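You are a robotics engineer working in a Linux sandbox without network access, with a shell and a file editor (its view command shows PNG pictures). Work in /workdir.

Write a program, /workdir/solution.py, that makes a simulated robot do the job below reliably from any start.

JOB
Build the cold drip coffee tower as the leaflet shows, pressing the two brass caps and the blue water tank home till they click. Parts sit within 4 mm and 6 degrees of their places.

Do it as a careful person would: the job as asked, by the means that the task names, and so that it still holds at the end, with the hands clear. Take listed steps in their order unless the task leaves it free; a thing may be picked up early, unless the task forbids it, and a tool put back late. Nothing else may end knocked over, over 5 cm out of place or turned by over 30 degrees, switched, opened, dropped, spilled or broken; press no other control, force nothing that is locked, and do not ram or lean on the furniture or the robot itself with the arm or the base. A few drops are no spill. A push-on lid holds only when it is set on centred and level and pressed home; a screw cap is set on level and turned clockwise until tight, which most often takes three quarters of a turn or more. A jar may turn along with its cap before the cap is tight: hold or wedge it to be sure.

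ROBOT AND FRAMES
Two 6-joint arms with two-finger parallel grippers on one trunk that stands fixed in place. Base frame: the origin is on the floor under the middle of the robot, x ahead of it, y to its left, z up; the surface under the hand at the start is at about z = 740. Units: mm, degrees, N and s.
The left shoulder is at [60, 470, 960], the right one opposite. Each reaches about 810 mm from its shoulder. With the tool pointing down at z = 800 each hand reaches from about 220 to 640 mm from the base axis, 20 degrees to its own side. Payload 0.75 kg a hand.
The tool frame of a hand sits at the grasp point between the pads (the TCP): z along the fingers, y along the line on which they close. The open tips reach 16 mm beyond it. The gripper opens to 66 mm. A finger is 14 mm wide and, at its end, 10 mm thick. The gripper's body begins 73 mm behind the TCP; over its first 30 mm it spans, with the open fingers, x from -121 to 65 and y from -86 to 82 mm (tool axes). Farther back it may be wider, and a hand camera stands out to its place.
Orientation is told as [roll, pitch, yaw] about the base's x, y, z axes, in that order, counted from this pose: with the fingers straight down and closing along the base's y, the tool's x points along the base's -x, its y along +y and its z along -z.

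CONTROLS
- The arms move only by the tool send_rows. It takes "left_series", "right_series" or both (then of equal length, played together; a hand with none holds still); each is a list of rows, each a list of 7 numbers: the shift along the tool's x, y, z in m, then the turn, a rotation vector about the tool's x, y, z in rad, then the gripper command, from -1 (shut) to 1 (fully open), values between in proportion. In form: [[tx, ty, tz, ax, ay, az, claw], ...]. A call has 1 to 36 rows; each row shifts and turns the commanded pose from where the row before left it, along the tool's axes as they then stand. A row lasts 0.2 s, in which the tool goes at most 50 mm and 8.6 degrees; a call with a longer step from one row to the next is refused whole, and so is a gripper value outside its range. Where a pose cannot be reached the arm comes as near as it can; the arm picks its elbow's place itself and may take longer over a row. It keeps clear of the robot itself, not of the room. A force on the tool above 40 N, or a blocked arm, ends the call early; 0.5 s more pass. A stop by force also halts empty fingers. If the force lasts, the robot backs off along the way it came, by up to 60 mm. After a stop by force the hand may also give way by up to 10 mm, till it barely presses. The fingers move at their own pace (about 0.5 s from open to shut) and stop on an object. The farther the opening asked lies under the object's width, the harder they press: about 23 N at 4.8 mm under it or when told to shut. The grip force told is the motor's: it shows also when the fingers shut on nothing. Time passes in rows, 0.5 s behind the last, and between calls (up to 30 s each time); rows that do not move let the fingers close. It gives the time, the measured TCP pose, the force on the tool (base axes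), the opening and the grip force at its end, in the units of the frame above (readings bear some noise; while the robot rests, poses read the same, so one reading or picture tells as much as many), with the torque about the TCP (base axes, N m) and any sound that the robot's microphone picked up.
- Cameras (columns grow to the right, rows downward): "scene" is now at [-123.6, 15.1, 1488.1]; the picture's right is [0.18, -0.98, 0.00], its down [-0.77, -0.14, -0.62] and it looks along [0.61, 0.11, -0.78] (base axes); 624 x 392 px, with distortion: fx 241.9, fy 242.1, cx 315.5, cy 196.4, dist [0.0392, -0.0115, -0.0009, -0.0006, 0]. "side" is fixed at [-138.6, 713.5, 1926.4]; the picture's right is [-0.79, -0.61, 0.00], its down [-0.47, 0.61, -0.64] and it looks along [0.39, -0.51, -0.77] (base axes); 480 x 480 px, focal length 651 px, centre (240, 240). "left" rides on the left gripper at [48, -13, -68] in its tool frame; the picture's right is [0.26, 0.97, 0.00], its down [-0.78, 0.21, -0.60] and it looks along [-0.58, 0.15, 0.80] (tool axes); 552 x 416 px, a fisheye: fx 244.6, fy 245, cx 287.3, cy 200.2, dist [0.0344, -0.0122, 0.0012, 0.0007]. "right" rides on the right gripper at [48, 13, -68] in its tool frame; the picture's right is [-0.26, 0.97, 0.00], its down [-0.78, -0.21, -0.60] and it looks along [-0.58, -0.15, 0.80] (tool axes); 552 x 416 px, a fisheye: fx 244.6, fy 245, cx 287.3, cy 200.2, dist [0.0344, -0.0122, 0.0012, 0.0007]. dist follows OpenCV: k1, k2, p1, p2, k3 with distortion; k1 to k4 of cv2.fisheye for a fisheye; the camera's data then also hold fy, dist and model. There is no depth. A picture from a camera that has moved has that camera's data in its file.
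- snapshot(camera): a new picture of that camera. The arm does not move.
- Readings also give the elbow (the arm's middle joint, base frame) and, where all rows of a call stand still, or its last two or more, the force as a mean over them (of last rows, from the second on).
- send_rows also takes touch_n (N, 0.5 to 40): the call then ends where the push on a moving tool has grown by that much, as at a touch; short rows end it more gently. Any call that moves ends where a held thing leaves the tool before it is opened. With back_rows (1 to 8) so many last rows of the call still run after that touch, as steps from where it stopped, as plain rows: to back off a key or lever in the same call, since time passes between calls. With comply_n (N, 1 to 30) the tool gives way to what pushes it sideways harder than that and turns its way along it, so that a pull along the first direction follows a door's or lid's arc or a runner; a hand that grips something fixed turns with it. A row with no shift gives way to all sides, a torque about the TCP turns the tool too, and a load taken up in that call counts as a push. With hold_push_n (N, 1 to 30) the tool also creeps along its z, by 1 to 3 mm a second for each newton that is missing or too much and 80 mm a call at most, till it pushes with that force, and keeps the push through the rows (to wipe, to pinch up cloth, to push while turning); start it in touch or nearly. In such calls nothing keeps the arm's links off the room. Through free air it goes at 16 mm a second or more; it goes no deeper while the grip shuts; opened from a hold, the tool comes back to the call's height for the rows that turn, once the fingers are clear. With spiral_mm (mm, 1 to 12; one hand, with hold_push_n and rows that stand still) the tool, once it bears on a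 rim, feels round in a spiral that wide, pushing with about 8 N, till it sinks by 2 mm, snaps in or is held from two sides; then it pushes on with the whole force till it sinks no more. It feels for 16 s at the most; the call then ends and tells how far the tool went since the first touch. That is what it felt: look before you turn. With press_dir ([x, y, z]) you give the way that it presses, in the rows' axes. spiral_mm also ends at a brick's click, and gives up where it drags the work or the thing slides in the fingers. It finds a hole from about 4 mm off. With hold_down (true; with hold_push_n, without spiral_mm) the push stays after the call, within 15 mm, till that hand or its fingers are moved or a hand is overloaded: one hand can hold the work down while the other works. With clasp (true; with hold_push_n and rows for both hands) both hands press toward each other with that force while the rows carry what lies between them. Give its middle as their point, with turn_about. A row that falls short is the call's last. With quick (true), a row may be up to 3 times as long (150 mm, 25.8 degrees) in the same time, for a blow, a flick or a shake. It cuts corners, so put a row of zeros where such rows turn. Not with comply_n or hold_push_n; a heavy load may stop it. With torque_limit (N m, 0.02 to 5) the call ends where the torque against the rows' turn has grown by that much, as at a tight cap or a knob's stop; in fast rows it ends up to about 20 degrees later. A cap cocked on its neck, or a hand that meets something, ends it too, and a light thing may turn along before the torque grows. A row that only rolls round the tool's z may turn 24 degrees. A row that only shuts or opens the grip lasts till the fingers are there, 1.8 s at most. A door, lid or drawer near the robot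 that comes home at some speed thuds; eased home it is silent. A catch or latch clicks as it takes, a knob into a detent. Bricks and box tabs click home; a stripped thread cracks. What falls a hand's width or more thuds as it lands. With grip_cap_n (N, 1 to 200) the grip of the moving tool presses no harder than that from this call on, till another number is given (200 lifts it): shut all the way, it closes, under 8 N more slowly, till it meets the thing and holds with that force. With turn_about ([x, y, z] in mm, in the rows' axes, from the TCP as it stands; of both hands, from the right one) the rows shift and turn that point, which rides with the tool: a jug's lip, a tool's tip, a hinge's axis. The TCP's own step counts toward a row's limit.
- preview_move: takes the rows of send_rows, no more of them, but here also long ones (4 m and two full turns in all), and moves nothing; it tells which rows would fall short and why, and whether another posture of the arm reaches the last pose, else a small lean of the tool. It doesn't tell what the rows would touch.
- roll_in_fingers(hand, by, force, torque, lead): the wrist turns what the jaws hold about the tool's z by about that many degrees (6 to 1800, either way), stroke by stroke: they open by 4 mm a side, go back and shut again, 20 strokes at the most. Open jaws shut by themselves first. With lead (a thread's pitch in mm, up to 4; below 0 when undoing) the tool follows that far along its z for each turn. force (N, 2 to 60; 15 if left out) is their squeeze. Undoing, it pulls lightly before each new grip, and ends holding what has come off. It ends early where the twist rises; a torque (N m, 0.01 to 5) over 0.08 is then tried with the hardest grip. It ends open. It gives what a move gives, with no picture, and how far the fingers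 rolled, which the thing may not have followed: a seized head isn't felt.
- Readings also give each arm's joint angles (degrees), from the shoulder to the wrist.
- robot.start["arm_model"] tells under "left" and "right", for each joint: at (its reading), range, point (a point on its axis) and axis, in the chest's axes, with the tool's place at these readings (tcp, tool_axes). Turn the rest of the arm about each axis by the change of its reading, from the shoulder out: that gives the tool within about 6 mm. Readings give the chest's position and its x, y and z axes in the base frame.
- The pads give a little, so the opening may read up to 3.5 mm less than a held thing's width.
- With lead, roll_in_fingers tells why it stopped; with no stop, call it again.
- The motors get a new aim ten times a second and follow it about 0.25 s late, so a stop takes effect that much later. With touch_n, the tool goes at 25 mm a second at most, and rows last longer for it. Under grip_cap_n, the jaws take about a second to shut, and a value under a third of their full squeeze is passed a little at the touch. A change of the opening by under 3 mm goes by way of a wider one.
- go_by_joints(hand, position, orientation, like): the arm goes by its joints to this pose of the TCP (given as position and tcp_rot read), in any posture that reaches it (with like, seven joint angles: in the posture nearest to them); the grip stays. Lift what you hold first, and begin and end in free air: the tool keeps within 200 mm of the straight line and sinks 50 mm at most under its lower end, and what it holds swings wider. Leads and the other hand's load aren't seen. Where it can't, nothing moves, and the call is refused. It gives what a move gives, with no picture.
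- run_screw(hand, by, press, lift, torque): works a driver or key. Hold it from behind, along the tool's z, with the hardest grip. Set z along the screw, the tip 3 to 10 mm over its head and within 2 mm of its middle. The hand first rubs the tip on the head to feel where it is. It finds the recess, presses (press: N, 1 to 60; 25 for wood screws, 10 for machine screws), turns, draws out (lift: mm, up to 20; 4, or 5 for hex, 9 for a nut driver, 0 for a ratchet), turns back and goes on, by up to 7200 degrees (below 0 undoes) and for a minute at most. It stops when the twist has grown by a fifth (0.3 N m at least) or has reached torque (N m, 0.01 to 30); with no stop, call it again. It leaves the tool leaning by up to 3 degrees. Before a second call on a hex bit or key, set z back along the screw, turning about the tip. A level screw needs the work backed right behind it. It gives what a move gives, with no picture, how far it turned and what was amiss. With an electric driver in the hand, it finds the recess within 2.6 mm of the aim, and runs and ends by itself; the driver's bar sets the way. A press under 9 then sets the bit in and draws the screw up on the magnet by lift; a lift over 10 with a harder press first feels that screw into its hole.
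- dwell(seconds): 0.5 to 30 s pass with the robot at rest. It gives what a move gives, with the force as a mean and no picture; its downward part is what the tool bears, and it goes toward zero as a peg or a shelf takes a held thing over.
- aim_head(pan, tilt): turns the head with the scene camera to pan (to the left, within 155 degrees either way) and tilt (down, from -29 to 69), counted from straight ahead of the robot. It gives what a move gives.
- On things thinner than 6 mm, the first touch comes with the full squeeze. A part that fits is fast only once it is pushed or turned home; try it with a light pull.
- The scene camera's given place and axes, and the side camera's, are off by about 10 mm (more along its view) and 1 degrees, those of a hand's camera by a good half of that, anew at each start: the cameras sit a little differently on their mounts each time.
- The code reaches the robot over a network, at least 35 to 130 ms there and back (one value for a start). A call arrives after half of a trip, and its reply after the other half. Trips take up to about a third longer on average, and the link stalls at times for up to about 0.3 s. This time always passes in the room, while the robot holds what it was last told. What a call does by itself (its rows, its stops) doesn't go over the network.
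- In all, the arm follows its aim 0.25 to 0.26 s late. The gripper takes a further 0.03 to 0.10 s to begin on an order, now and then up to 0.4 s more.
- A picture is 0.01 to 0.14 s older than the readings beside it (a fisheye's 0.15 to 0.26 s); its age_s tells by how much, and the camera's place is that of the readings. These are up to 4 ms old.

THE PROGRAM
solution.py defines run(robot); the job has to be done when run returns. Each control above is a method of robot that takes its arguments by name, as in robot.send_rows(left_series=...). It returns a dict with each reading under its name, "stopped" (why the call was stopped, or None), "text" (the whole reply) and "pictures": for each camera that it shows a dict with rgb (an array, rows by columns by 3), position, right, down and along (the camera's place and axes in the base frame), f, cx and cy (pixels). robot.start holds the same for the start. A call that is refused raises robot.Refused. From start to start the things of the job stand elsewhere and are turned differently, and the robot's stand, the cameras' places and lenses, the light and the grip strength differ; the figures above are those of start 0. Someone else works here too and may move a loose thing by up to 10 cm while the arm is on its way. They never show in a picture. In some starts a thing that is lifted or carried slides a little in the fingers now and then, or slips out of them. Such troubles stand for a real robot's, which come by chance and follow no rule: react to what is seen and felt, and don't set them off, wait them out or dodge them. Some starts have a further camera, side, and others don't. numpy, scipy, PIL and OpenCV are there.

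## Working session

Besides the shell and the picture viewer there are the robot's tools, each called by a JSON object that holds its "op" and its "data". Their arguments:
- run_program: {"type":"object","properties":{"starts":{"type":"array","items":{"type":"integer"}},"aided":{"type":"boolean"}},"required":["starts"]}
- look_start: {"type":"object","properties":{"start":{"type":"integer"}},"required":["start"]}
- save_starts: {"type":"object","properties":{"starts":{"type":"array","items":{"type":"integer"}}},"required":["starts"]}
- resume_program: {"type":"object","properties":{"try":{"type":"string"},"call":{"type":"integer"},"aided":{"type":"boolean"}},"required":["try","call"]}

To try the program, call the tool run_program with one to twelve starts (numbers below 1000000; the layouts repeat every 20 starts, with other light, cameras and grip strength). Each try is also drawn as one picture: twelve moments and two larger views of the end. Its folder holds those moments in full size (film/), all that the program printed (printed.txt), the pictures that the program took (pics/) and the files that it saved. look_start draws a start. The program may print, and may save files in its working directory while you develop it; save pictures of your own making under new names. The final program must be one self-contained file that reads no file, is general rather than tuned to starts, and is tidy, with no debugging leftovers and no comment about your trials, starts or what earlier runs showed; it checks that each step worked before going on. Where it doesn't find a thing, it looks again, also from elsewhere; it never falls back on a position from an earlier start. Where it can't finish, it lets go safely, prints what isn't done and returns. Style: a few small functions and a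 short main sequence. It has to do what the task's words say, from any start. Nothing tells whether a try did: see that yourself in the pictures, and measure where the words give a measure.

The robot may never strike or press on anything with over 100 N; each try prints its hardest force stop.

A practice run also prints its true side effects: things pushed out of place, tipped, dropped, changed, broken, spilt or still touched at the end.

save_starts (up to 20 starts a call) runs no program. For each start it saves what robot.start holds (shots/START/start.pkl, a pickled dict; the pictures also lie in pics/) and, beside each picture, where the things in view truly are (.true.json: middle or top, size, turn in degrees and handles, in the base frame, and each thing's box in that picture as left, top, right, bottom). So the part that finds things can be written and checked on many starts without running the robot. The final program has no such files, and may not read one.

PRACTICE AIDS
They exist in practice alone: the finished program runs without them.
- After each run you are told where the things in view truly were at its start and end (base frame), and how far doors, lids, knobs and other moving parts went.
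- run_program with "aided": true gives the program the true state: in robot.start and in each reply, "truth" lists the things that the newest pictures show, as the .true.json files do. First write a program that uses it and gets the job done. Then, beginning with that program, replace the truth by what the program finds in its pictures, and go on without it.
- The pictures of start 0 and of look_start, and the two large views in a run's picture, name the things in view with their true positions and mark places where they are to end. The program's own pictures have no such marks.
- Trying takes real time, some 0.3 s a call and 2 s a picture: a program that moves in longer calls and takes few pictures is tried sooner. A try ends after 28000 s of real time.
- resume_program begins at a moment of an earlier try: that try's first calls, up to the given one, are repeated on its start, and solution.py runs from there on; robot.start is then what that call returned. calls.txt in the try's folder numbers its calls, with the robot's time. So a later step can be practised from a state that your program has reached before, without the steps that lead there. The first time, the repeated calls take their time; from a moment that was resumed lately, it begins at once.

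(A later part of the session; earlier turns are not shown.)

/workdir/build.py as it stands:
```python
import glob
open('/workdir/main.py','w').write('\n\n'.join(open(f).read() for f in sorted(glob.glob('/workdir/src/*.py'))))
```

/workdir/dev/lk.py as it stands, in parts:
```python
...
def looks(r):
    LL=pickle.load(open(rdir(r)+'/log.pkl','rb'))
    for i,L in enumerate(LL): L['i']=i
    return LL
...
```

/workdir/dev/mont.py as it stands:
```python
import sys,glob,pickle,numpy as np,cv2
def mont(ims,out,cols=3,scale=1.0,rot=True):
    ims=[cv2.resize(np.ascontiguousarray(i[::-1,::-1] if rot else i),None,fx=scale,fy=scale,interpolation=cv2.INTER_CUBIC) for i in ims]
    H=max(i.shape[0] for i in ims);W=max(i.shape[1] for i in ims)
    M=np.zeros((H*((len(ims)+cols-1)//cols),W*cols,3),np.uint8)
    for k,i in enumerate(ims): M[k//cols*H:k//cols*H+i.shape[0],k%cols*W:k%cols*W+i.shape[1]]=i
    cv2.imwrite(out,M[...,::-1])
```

{"op": "run_program", "data": {"starts": [510,511,512,513,514,526], "aided": true}}

```text
start 510: the program ran to its end; ended at 884 s after 303 calls; force stops 0; side effects: none; picture: runs/058_start510/film.png
truly, at the start (base frame, mm): coffee tower base middle [384.0, -84.0, 759.0], turned 34.0 degrees; dark tower post middle [570.0, 326.0, 811.0], turned -90.0 degrees; pale tower post middle [570.0, 210.0, 802.0], turned -90.0 degrees; dark tower post middle [570.0, 268.0, 811.0], turned -90.0 degrees; pale tower post middle [570.0, 152.0, 802.0], turned -90.0 degrees; dark tower shelf middle [503.0, -358.0, 758.0], turned -89.0 degrees; pale tower shelf middle [593.0, -357.0, 758.0], turned -89.0 degrees; small glass beaker middle [379.0, 316.0, 775.0], turned 123.0 degrees; amber coffee funnel middle [365.0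, 129.0, 770.0], turned -30.0 degrees; steel filter disc middle [451.0, 99.0, 754.0], turned -20.0 degrees; white drip dish middle [547.0, 81.0, 748.0], turned 88.0 degrees; brass drip nozzle middle [485.0, -225.0, 757.0], turned 165.0 degrees; wooden tank lid middle [676.0, 200.0, 753.0], turned 129.0 degrees; brass post cap middle [564.0, -11.0, 750.0], turned -91.0 degrees; brass post cap middle [350.0, -224.0, 750.0], turned 23.0 degrees; blue water tank middle [329.0, -361.0, 776.0], turned 105.0 degrees
truly, at the end (base frame, mm): coffee tower base middle [384.0, -84.0, 759.0], turned 34.0 degrees; dark tower post middle [314.0, 33.0, 750.0], turned -50.0 degrees; pale tower post middle [569.0, 210.0, 802.0], turned -90.0 degrees; dark tower post middle [326.0, 17.0, 750.0], turned 130.0 degrees; pale tower post middle [569.0, 152.0, 802.0], turned -90.0 degrees; dark tower shelf middle [503.0, -358.0, 758.0], turned -89.0 degrees; pale tower shelf middle [593.0, -357.0, 758.0], turned -89.0 degrees; small glass beaker middle [384.0, -85.0, 795.0], turned 155.0 degrees; amber coffee funnel middle [365.0, 129.0, 770.0], turned -30.0 degrees; steel filter disc middle [451.0, 99.0, 754.0], turned -20.0 degrees; white drip dish middle [547.0, 81.0, 748.0], turned 88.0 degrees; brass drip nozzle middle [485.0, -225.0, 757.0], turned 165.0 degrees; wooden tank lid middle [676.0, 200.0, 753.0], turned 129.0 degrees; brass post cap middle [564.0, -11.0, 750.0], turned -91.0 degrees; brass post cap middle [350.0, -224.0, 750.0], turned 23.0 degrees; blue water tank middle [329.0, -361.0, 776.0], turned 105.0 degrees

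start 511: the program ran to its end; ended at 481 s after 237 calls; force stops 0; side effects: none; picture: runs/058_start511/film.png
truly, at the start (base frame, mm): coffee tower base middle [431.0, -59.0, 759.0], turned 176.0 degrees; dark tower post middle [666.0, 286.0, 811.0], turned -106.0 degrees; pale tower post middle [634.0, 175.0, 802.0], turned -106.0 degrees; dark tower post middle [650.0, 230.0, 811.0], turned -106.0 degrees; pale tower post middle [618.0, 119.0, 802.0], turned -106.0 degrees; dark tower shelf middle [538.0, -414.0, 758.0], turned -90.0 degrees; pale tower shelf middle [628.0, -415.0, 758.0], turned -90.0 degrees; small glass beaker middle [618.0, -138.0, 775.0], turned 136.0 degrees; amber coffee funnel middle [392.0, 388.0, 770.0], turned 91.0 degrees; steel filter disc middle [483.0, 352.0, 754.0], turned 35.0 degrees; white drip dish middle [592.0, -13.0, 748.0], turned -21.0 degrees; brass drip nozzle middle [450.0, -248.0, 757.0], turned -76.0 degrees; wooden tank lid middle [470.0, 184.0, 753.0], turned 74.0 degrees; brass post cap middle [402.0, -183.0, 750.0], turned 104.0 degrees; brass post cap middle [451.0, -169.0, 750.0], turned -67.0 degrees; blue water tank middle [628.0, -228.0, 776.0], turned -101.0 degrees
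truly, at the end (base frame, mm): coffee tower base middle [431.0, -59.0, 759.0], turned 176.0 degrees; dark tower post middle [359.0, -54.0, 819.0], turned -136.0 degrees; pale tower post middle [633.0, 175.0, 802.0], turned -106.0 degrees; dark tower post middle [503.0, -64.0, 819.0], turned 162.0 degrees; pale tower post middle [618.0, 119.0, 802.0], turned -106.0 degrees; dark tower shelf middle [538.0, -414.0, 758.0], turned -90.0 degrees; pale tower shelf middle [628.0, -415.0, 758.0], turned -90.0 degrees; small glass beaker middle [432.0, -60.0, 795.0], turned 47.0 degrees; amber coffee funnel middle [392.0, 388.0, 770.0], turned 91.0 degrees; steel filter disc middle [483.0, 352.0, 754.0], turned 35.0 degrees; white drip dish middle [592.0, -13.0, 748.0], turned -21.0 degrees; brass drip nozzle middle [450.0, -248.0, 757.0], turned -76.0 degrees; wooden tank lid middle [470.0, 184.0, 753.0], turned 74.0 degrees; brass post cap middle [402.0, -183.0, 750.0], turned 104.0 degrees; brass post cap middle [451.0, -169.0, 750.0], turned -67.0 degrees; blue water tank middle [628.0, -228.0, 776.0], turned -101.0 degrees

start 512: the program ran to its end; ended at 500 s after 251 calls; force stops 0; side effects: none; picture: runs/058_start512/film.png
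truly, at the start (base frame, mm): coffee tower base middle [400.0, 14.0, 759.0], turned -130.0 degrees; dark tower post middle [527.0, 366.0, 811.0], turned -90.0 degrees; pale tower post middle [526.0, 250.0, 802.0], turned -90.0 degrees; dark tower post middle [526.0, 308.0, 811.0], turned -90.0 degrees; pale tower post middle [526.0, 192.0, 802.0], turned -90.0 degrees; dark tower shelf middle [503.0, -321.0, 758.0], turned -95.0 degrees; pale tower shelf middle [593.0, -329.0, 758.0], turned -95.0 degrees; small glass beaker middle [665.0, 60.0, 775.0], turned -82.0 degrees; amber coffee funnel middle [574.0, 29.0, 770.0], turned 34.0 degrees; steel filter disc middle [339.0, 428.0, 754.0], turned 94.0 degrees; white drip dish middle [354.0, 238.0, 748.0], turned 85.0 degrees; brass drip nozzle middle [507.0, -165.0, 757.0], turned 76.0 degrees; wooden tank lid middle [675.0, 165.0, 753.0], turned -6.0 degrees; brass post cap middle [355.0, -465.0, 750.0], turned 113.0 degrees; brass post cap middle [451.0, -151.0, 750.0], turned -63.0 degrees; blue water tank middle [349.0, -211.0, 776.0], turned -65.0 degrees
truly, at the end (base frame, mm): coffee tower base middle [400.0, 14.0, 759.0], turned -130.0 degrees; dark tower post middle [354.0, -41.0, 819.0], turned 130.0 degrees; pale tower post middle [526.0, 251.0, 802.0], turned -90.0 degrees; dark tower post middle [446.0, 69.0, 819.0], turned -124.0 degrees; pale tower post middle [526.0, 193.0, 802.0], turned -90.0 degrees; dark tower shelf middle [503.0, -321.0, 758.0], turned -95.0 degrees; pale tower shelf middle [593.0, -329.0, 758.0], turned -95.0 degrees; small glass beaker middle [400.0, 15.0, 795.0], turned 169.0 degrees; amber coffee funnel middle [574.0, 29.0, 770.0], turned 34.0 degrees; steel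 filter disc middle [339.0, 428.0, 754.0], turned 94.0 degrees; white drip dish middle [354.0, 238.0, 748.0], turned 85.0 degrees; brass drip nozzle middle [507.0, -165.0, 757.0], turned 76.0 degrees; wooden tank lid middle [675.0, 165.0, 753.0], turned -6.0 degrees; brass post cap middle [355.0, -465.0, 750.0], turned 113.0 degrees; brass post cap middle [451.0, -151.0, 750.0], turned -63.0 degrees; blue water tank middle [349.0, -211.0, 776.0], turned -65.0 degrees

start 513: the program ran to its end; ended at 656 s after 292 calls; force stops 0; side effects: none; picture: runs/058_start513/film.png
truly, at the start (base frame, mm): coffee tower base middle [426.0, -82.0, 759.0], turned -10.0 degrees; dark tower post middle [557.0, 268.0, 811.0], turned -98.0 degrees; pale tower post middle [542.0, 153.0, 802.0], turned -98.0 degrees; dark tower post middle [549.0, 211.0, 811.0], turned -98.0 degrees; pale tower post middle [534.0, 96.0, 802.0], turned -98.0 degrees; dark tower shelf middle [504.0, -398.0, 758.0], turned -97.0 degrees; pale tower shelf middle [593.0, -409.0, 758.0], turned -97.0 degrees; small glass beaker middle [374.0, 60.0, 775.0], turned -136.0 degrees; amber coffee funnel middle [444.0, 178.0, 770.0], turned -9.0 degrees; steel filter disc middle [431.0, 284.0, 754.0], turned -17.0 degrees; white drip dish middle [662.0, 179.0, 748.0], turned 12.0 degrees; brass drip nozzle middle [464.0, -249.0, 757.0], turned 175.0 degrees; wooden tank lid middle [604.0, 380.0, 753.0], turned -121.0 degrees; brass post cap middle [342.0, -194.0, 750.0], turned 31.0 degrees; brass post cap middle [421.0, -186.0, 750.0], turned 63.0 degrees; blue water tank middle [297.0, -445.0, 776.0], turned 16.0 degrees
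truly, at the end (base frame, mm): coffee tower base middle [426.0, -82.0, 759.0], turned -10.0 degrees; dark tower post middle [356.0, -69.0, 819.0], turned -80.0 degrees; pale tower post middle [541.0, 153.0, 802.0], turned -97.0 degrees; dark tower post middle [497.0, -94.0, 819.0], turned -120.0 degrees; pale tower post middle [534.0, 96.0, 802.0], turned -97.0 degrees; dark tower shelf middle [504.0, -398.0, 758.0], turned -97.0 degrees; pale tower shelf middle [593.0, -409.0, 758.0], turned -97.0 degrees; small glass beaker middle [427.0, -83.0, 795.0], turned 73.0 degrees; amber coffee funnel middle [444.0, 178.0, 770.0], turned -9.0 degrees; steel filter disc middle [431.0, 284.0, 754.0], turned -17.0 degrees; white drip dish middle [662.0, 179.0, 748.0], turned 12.0 degrees; brass drip nozzle middle [464.0, -249.0, 757.0], turned 175.0 degrees; wooden tank lid middle [604.0, 380.0, 753.0], turned -121.0 degrees; brass post cap middle [342.0, -194.0, 750.0], turned 31.0 degrees; brass post cap middle [421.0, -186.0, 750.0], turned 63.0 degrees; blue water tank middle [297.0, -445.0, 776.0], turned 16.0 degrees

start 514: the program ran to its end; ended at 468 s after 229 calls; force stops 0; side effects: none; picture: runs/058_start514/film.png
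truly, at the start (base frame, mm): coffee tower base middle [422.0, -30.0, 759.0], turned 142.0 degrees; dark tower post middle [556.0, 327.0, 811.0], turned -90.0 degrees; pale tower post middle [556.0, 211.0, 802.0], turned -90.0 degrees; dark tower post middle [556.0, 269.0, 811.0], turned -90.0 degrees; pale tower post middle [556.0, 153.0, 802.0], turned -90.0 degrees; dark tower shelf middle [482.0, -367.0, 758.0], turned -84.0 degrees; pale tower shelf middle [572.0, -358.0, 758.0], turned -84.0 degrees; small glass beaker middle [429.0, 132.0, 775.0], turned 141.0 degrees; amber coffee funnel middle [383.0, 280.0, 770.0], turned 36.0 degrees; steel filter disc middle [484.0, 289.0, 754.0], turned 17.0 degrees; white drip dish middle [448.0, 404.0, 748.0], turned 163.0 degrees; brass drip nozzle middle [553.0, -197.0, 757.0], turned 20.0 degrees; wooden tank lid middle [650.0, 248.0, 753.0], turned 72.0 degrees; brass post cap middle [336.0, -215.0, 750.0], turned 61.0 degrees; brass post cap middle [290.0, -188.0, 750.0], turned -75.0 degrees; blue water tank middle [312.0, -373.0, 776.0], turned -23.0 degrees
truly, at the end (base frame, mm): coffee tower base middle [422.0, -30.0, 759.0], turned 142.0 degrees; dark tower post middle [366.0, 15.0, 819.0], turned -122.0 degrees; pale tower post middle [556.0, 212.0, 802.0], turned -90.0 degrees; dark tower post middle [479.0, -74.0, 819.0], turned -25.0 degrees; pale tower post middle [556.0, 154.0, 802.0], turned -90.0 degrees; dark tower shelf middle [482.0, -367.0, 758.0], turned -84.0 degrees; pale tower shelf middle [572.0, -358.0, 758.0], turned -84.0 degrees; small glass beaker middle [424.0, -31.0, 795.0], turned 142.0 degrees; amber coffee funnel middle [383.0, 280.0, 770.0], turned 36.0 degrees; steel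 filter disc middle [484.0, 289.0, 754.0], turned 17.0 degrees; white drip dish middle [448.0, 404.0, 748.0], turned 163.0 degrees; brass drip nozzle middle [553.0, -197.0, 757.0], turned 20.0 degrees; wooden tank lid middle [650.0, 248.0, 753.0], turned 72.0 degrees; brass post cap middle [336.0, -215.0, 750.0], turned 61.0 degrees; brass post cap middle [290.0, -188.0, 750.0], turned -75.0 degrees; blue water tank middle [312.0, -373.0, 776.0], turned -23.0 degrees

start 526: the program ran to its end; ended at 493 s after 235 calls; force stops 0; side effects: none; picture: runs/058_start526/film.png
truly, at the start (base frame, mm): coffee tower base middle [428.0, -21.0, 759.0], turned -85.0 degrees; dark tower post middle [483.0, 314.0, 811.0], turned -89.0 degrees; pale tower post middle [485.0, 198.0, 802.0], turned -89.0 degrees; dark tower post middle [484.0, 256.0, 811.0], turned -89.0 degrees; pale tower post middle [486.0, 140.0, 802.0], turned -89.0 degrees; dark tower shelf middle [489.0, -367.0, 758.0], turned -96.0 degrees; pale tower shelf middle [578.0, -375.0, 758.0], turned -96.0 degrees; small glass beaker middle [579.0, 43.0, 775.0], turned 31.0 degrees; amber coffee funnel middle [386.0, 157.0, 770.0], turned 57.0 degrees; steel filter disc middle [335.0, 409.0, 754.0], turned 61.0 degrees; white drip dish middle [636.0, 233.0, 748.0], turned 168.0 degrees; brass drip nozzle middle [304.0, -86.0, 757.0], turned 102.0 degrees; wooden tank lid middle [468.0, 443.0, 753.0], turned -12.0 degrees; brass post cap middle [323.0, 79.0, 750.0], turned -162.0 degrees; brass post cap middle [401.0, -430.0, 750.0], turned -22.0 degrees; blue water tank middle [284.0, -369.0, 768.0], turned -33.0 degrees
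truly, at the end (base frame, mm): coffee tower base middle [428.0, -21.0, 759.0], turned -85.0 degrees; dark tower post middle [434.0, -93.0, 819.0], turned 24.0 degrees; pale tower post middle [484.0, 199.0, 802.0], turned -88.0 degrees; dark tower post middle [422.0, 51.0, 819.0], turned -81.0 degrees; pale tower post middle [485.0, 141.0, 802.0], turned -88.0 degrees; dark tower shelf middle [489.0, -367.0, 758.0], turned -96.0 degrees; pale tower shelf middle [578.0, -375.0, 758.0], turned -96.0 degrees; small glass beaker middle [429.0, -21.0, 795.0], turned 0.0 degrees; amber coffee funnel middle [386.0, 157.0, 770.0], turned 57.0 degrees; steel filter disc middle [335.0, 409.0, 754.0], turned 61.0 degrees; white drip dish middle [636.0, 233.0, 748.0], turned 168.0 degrees; brass drip nozzle middle [304.0, -86.0, 757.0], turned 102.0 degrees; wooden tank lid middle [468.0, 443.0, 753.0], turned -12.0 degrees; brass post cap middle [323.0, 79.0, 750.0], turned -162.0 degrees; brass post cap middle [401.0, -430.0, 750.0], turned -22.0 degrees; blue water tank middle [284.0, -369.0, 768.0], turned -33.0 degrees
```

```bash
cd /workdir && cp good_056.py solution.py; for d in runs/058*; do echo == $d; grep '^\*' $d/detail.txt | grep -v MOVED | cut -c1-150; done
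```

```text
== runs/058_start510
* c80 found dark post e[-0.9 3.5 0.5] lean 0.0/0 foot 12
* c102 TOPPLED beaker [278. 30. 768.] axis [1. 0. 0.]
* c109 found beaker e[1.3 0.2 0.7] lean 88.8/90 foot -1
* c109 axis [1. -0. 0.]
* c159 RESULT beaker e[0.3 1.4 -0.] lean 0.0/0 foot 20
* c176 L69 leave_at l j1.7/0.1 dark post 0.54/152 d48.0/2.6 e[-7.7 -8. -48.6] lean 91.7/90 foot 48 op 19.8 F[1. -4. 3.]
* c181 L70 lay_down l j0.8/0.1 dark post 0.65/137 d42.9/12.3 e[-6.9 -6.8 -17.5] lean 103.8/90 foot -2 op 42.4 F[-1. 1. -6.]
* c181 TOPPLED dark post [280.5 -19.5 750.4] axis [0.7 0.7 0.]
* c189 found dark post e[0.7 1. 0.9] lean 90.9/90 foot -2
* c189 axis [0.8 0.6 -0.]
* c193 PRINT dark post: it is not where it was
* c252 found dark post e[-0. 0.4 0.6] lean 90.3/90 foot -4
* c252 axis [0.8 0.6 -0.]
* c252 UNCOVER dark post
* c260 found dark post e[-0.6 0.8 1.1] lean 91.3/90 foot -2
* c260 axis [0.7 0.7 -0.]
* c260 UNCOVER dark post
* c268 found dark post e[-0.1 0.5 0.5] lean 90.1/90 foot -2
* c268 axis [0.8 0.7 -0.]
* c268 UNCOVER dark post
* c277 found dark post e[-0.3 0.3 0.4] lean 90.1/90 foot -2
* c277 axis [0.8 0.7 -0.]
* c277 UNCOVER dark post
* c285 found dark post e[-0.5 0.5 0.9] lean 90.8/90 foot -2
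* c285 axis [0.8 0.7 -0.]
* c285 UNCOVER dark post
* c294 found dark post e[0.2 0.5 0.5] lean 89.9/90 foot -2
* c294 axis [0.8 0.6 0.]
* c294 UNCOVER dark post
* c302 found dark post e[-1.1 0.3 0.9] lean 90.9/90 foot -2
* c302 axis [0.7 0.7 -0.]
* c302 UNCOVER dark post
* c302 PRINT Not done the dark post could not be brought to its place
* c303 END looks 118 t884.1 wall 699 cpu 178 mem 406
== runs/058_start511
* c98 TOPPLED beaker [360. 217. 768.] axis [-0. -1. 0.]
* c107 found beaker e[-1.1 -1.2 0.8] lean 91.4/90 foot -11
* c107 axis [0. -1. -0.]
* c139 RESULT beaker e[-0.9 1.9 -0.] lean 0.0/0 foot 20
* c162 TOPPLED dark post [435. 5. 750.4] axis [0. 1. 0.]
* c171 found dark post e[-1.7 -1.2 -0.2] lean 90.8/90 foot -3
* c171 axis [-0. 1. -0.]
* c235 RESULT posts e[-0.5 0.5 0.] lean 0.0/0 foot 20 e[-0.3 0.5 0.7] lean 0.1/0 foot 20
* c237 END looks 90 t481.0 wall 417 cpu 39 mem 531
== runs/058_start512
* c95 TOPPLED beaker [561.8 -96.8 768.] axis [-0.7 0.7 0.]
* c103 found beaker e[-3.5 2.7 0.6] lean 90.9/90 foot -11
* c103 axis [0.7 -0.7 -0.]
* c147 RESULT beaker e[-3.5 1.3 -0.] lean 0.0/180 foot 20
* c168 TOPPLED dark post [364.5 184.5 750.4] axis [-0.7 -0.7 0.]
* c176 found dark post e[-4.4 1.4 0.6] lean 88.8/90 foot -1
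* c176 axis [-0.7 -0.7 0.]
* c249 RESULT posts e[-3.2 1.8 0.4] lean 0.0/0 foot 20 e[-3.6 2.9 0.9] lean 0.2/0 foot 20
* c251 END looks 99 t500.1 wall 429 cpu 40 mem 392
== runs/058_start513
* c93 TOPPLED beaker [351.8 23.2 768.] axis [-0.7 0.7 0.]
* c101 found beaker e[-0.4 0.2 1.1] lean 88.2/90 foot -4
* c101 axis [-0.7 0.7 0.]
* c135 RESULT beaker e[-2.4 -1.5 -0.] lean 0.0/0 foot 20
* c157 TOPPLED dark post [390. -10. 750.4] axis [0. 1. 0.]
* c165 found dark post e[0.3 -2.1 -0.3] lean 89.7/90 foot -4
* c165 axis [0. 1. 0.]
* c169 PRINT dark post: it is not where it was
* c228 found dark post e[-0.2 -1.4 -0.5] lean 90.2/90 foot -1
* c228 axis [0.1 1. -0.]
* c290 RESULT posts e[-1.2 -4.6 0.5] lean 0.1/0 foot 20 e[-2. -2.2 0.2] lean 0.0/0 foot 20
* c292 END looks 114 t656.4 wall 518 cpu 48 mem 512
== runs/058_start514
* c94 TOPPLED beaker [330. 83. 768.] axis [0. 1. 0.]
* c102 found beaker e[3.5 4.8 1.1] lean 88.2/90 foot -12
* c102 axis [-0.1 1. 0.]
* c133 RESULT beaker e[2.9 3.5 -0.] lean 0.0/0 foot 20
* c156 TOPPLED dark post [379.5 -154.5 750.4] axis [-0.7 0.7 0.]
* c164 found dark post e[5.2 3.2 -0.1] lean 89.5/90 foot -4
* c164 axis [-0.7 0.7 0.]
* c227 RESULT posts e[5.2 2.4 0.5] lean 0.0/0 foot 20 e[4.3 2.6 0.6] lean 0.0/0 foot 20
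* c229 END looks 90 t467.9 wall 402 cpu 39 mem 424
== runs/058_start526
* c81 found tank e[-3.4 -0.3 1.1] lean 89.8/90 foot -12
* c81 axis [-0.5 -0.8 0.]
* c103 TOPPLED beaker [315. 292. 768.] axis [-0. -1. 0.]
* c111 found beaker e[-3.5 1.2 1.2] lean 90.3/90 foot -6
* c111 axis [-0. -1. -0.]
* c140 RESULT beaker e[-5.1 2.5 -0.] lean 0.0/0 foot 20
* c163 TOPPLED dark post [655. 75. 750.4] axis [-1. 0. 0.]
* c170 found dark post e[-3.9 3.9 -0.4] lean 90.4/90 foot -4
* c170 axis [-1. 0. -0.]
* c232 RESULT posts e[-3.8 3.1 0.6] lean 0.0/0 foot 20 e[-4. 2.6 0.4] lean 0.0/0 foot 20
* c235 END looks 91 t493.1 wall 422 cpu 40 mem 480
```

```bash
cd /workdir; cmp solution.py good_056.py && echo "solution.py is the tested version"; python3 dev/t_fl2.py 058_start512 | grep -v -E "line_up|enter|seat|grip|leave_at"; python3 dev/t_fl3.py 058_start512
```

```text
solution.py is the tested version
512 L34 come_over   lean   0 d156 el+81 0.86 [0.  0.  0.2 0. ] diff +0
512 L35 come_over   lean   0 d156 el+79 0.77 [0. 0. 0. 0.] diff +0
512 L37 take        lean   1 d111 el+76 0.66 [0. 0. 0. 0.] diff +0
512 L39 lay_down    lean  89 d130 el+57 0.58 [0.  3.6 1.4 0.5] diff +0
512 L40 close_views lean  90 d250 el +2 0.26 [15.  15.9 12.4 15.5] diff +0
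512 L41 close_views lean  90 d251 el-63 0.50 [1.1 0.  0.  0. ] diff -1
512 L42 close_views lean  90 d253 el-41 0.67 [0.  0.  2.9 0. ] diff +0
512 L43 come_over   lean  90 d128 el +4 0.53 [39.7 37.8 29.4  0. ] diff -40
512 L44 come_over   lean  90 d123 el +2 0.56 [42.9 41.8 30.1  0. ] diff -43
512 L45 come_over   lean  90 d129 el +2 0.56 [40.  37.2 26.4  0. ] diff -40
512 L46 come_over   lean  90 d128 el +2 0.54 [43.7 39.8 28.5  0. ] diff -44
512 L47 come_over   lean  90 d125 el +2 0.55 [39.7 36.3 26.9  0. ] diff -40
512 L49 take        lean  90 d 82 el +4 0.56 [54.5 37.  30.9  0. ] diff -55
512 L50 change_view lean   0 d 83 el +3 0.58 [27.1 33.3 60.6  2.7] diff -24
512 L51 change_view lean   0 d157 el +3 0.39 [16.3 19.8  7.9  4.5] diff -12
512 L58 check       lean   0 d 98 el+33 0.54 [ nan  nan 22.2  1.4] diff +nan
512 L59 check       lean   0 d163 el+12 0.46 [ nan 11.   8.7  0. ] diff +nan
058_start512 L40 n3 sc 0.44 miss 4 axis [ 0.7 -0.7 -0. ] cue 15 vs 6
058_start512 L40 n3 sc 0.44 miss 4 axis [ 0.7 -0.7 -0. ] cue 14 vs 5
058_start512 L40 n3 sc 0.44 miss 5 axis [ 0.7 -0.7 -0. ] cue 13 vs 6
058_start512 L40 n3 sc 0.43 miss 4 axis [ 0.7 -0.7 -0. ] cue 14 vs 6
   truth {'centre': [540.0, -75.0, 768.0], 'size': [56.0, 56.0, 70.0], 'yaw': 45.0, 'tilt': 90, 'foot_top_z': [729.0, 806.0]}
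```

```bash
cd /workdir && mv src src_058 && cp -r src_056 src && python3 build.py && cmp main.py good_056.py && cmp solution.py good_056.py && python3 -c "import solution; print('imports; run defined:', callable(solution.run))"
```

```text
imports; run defined: True
```

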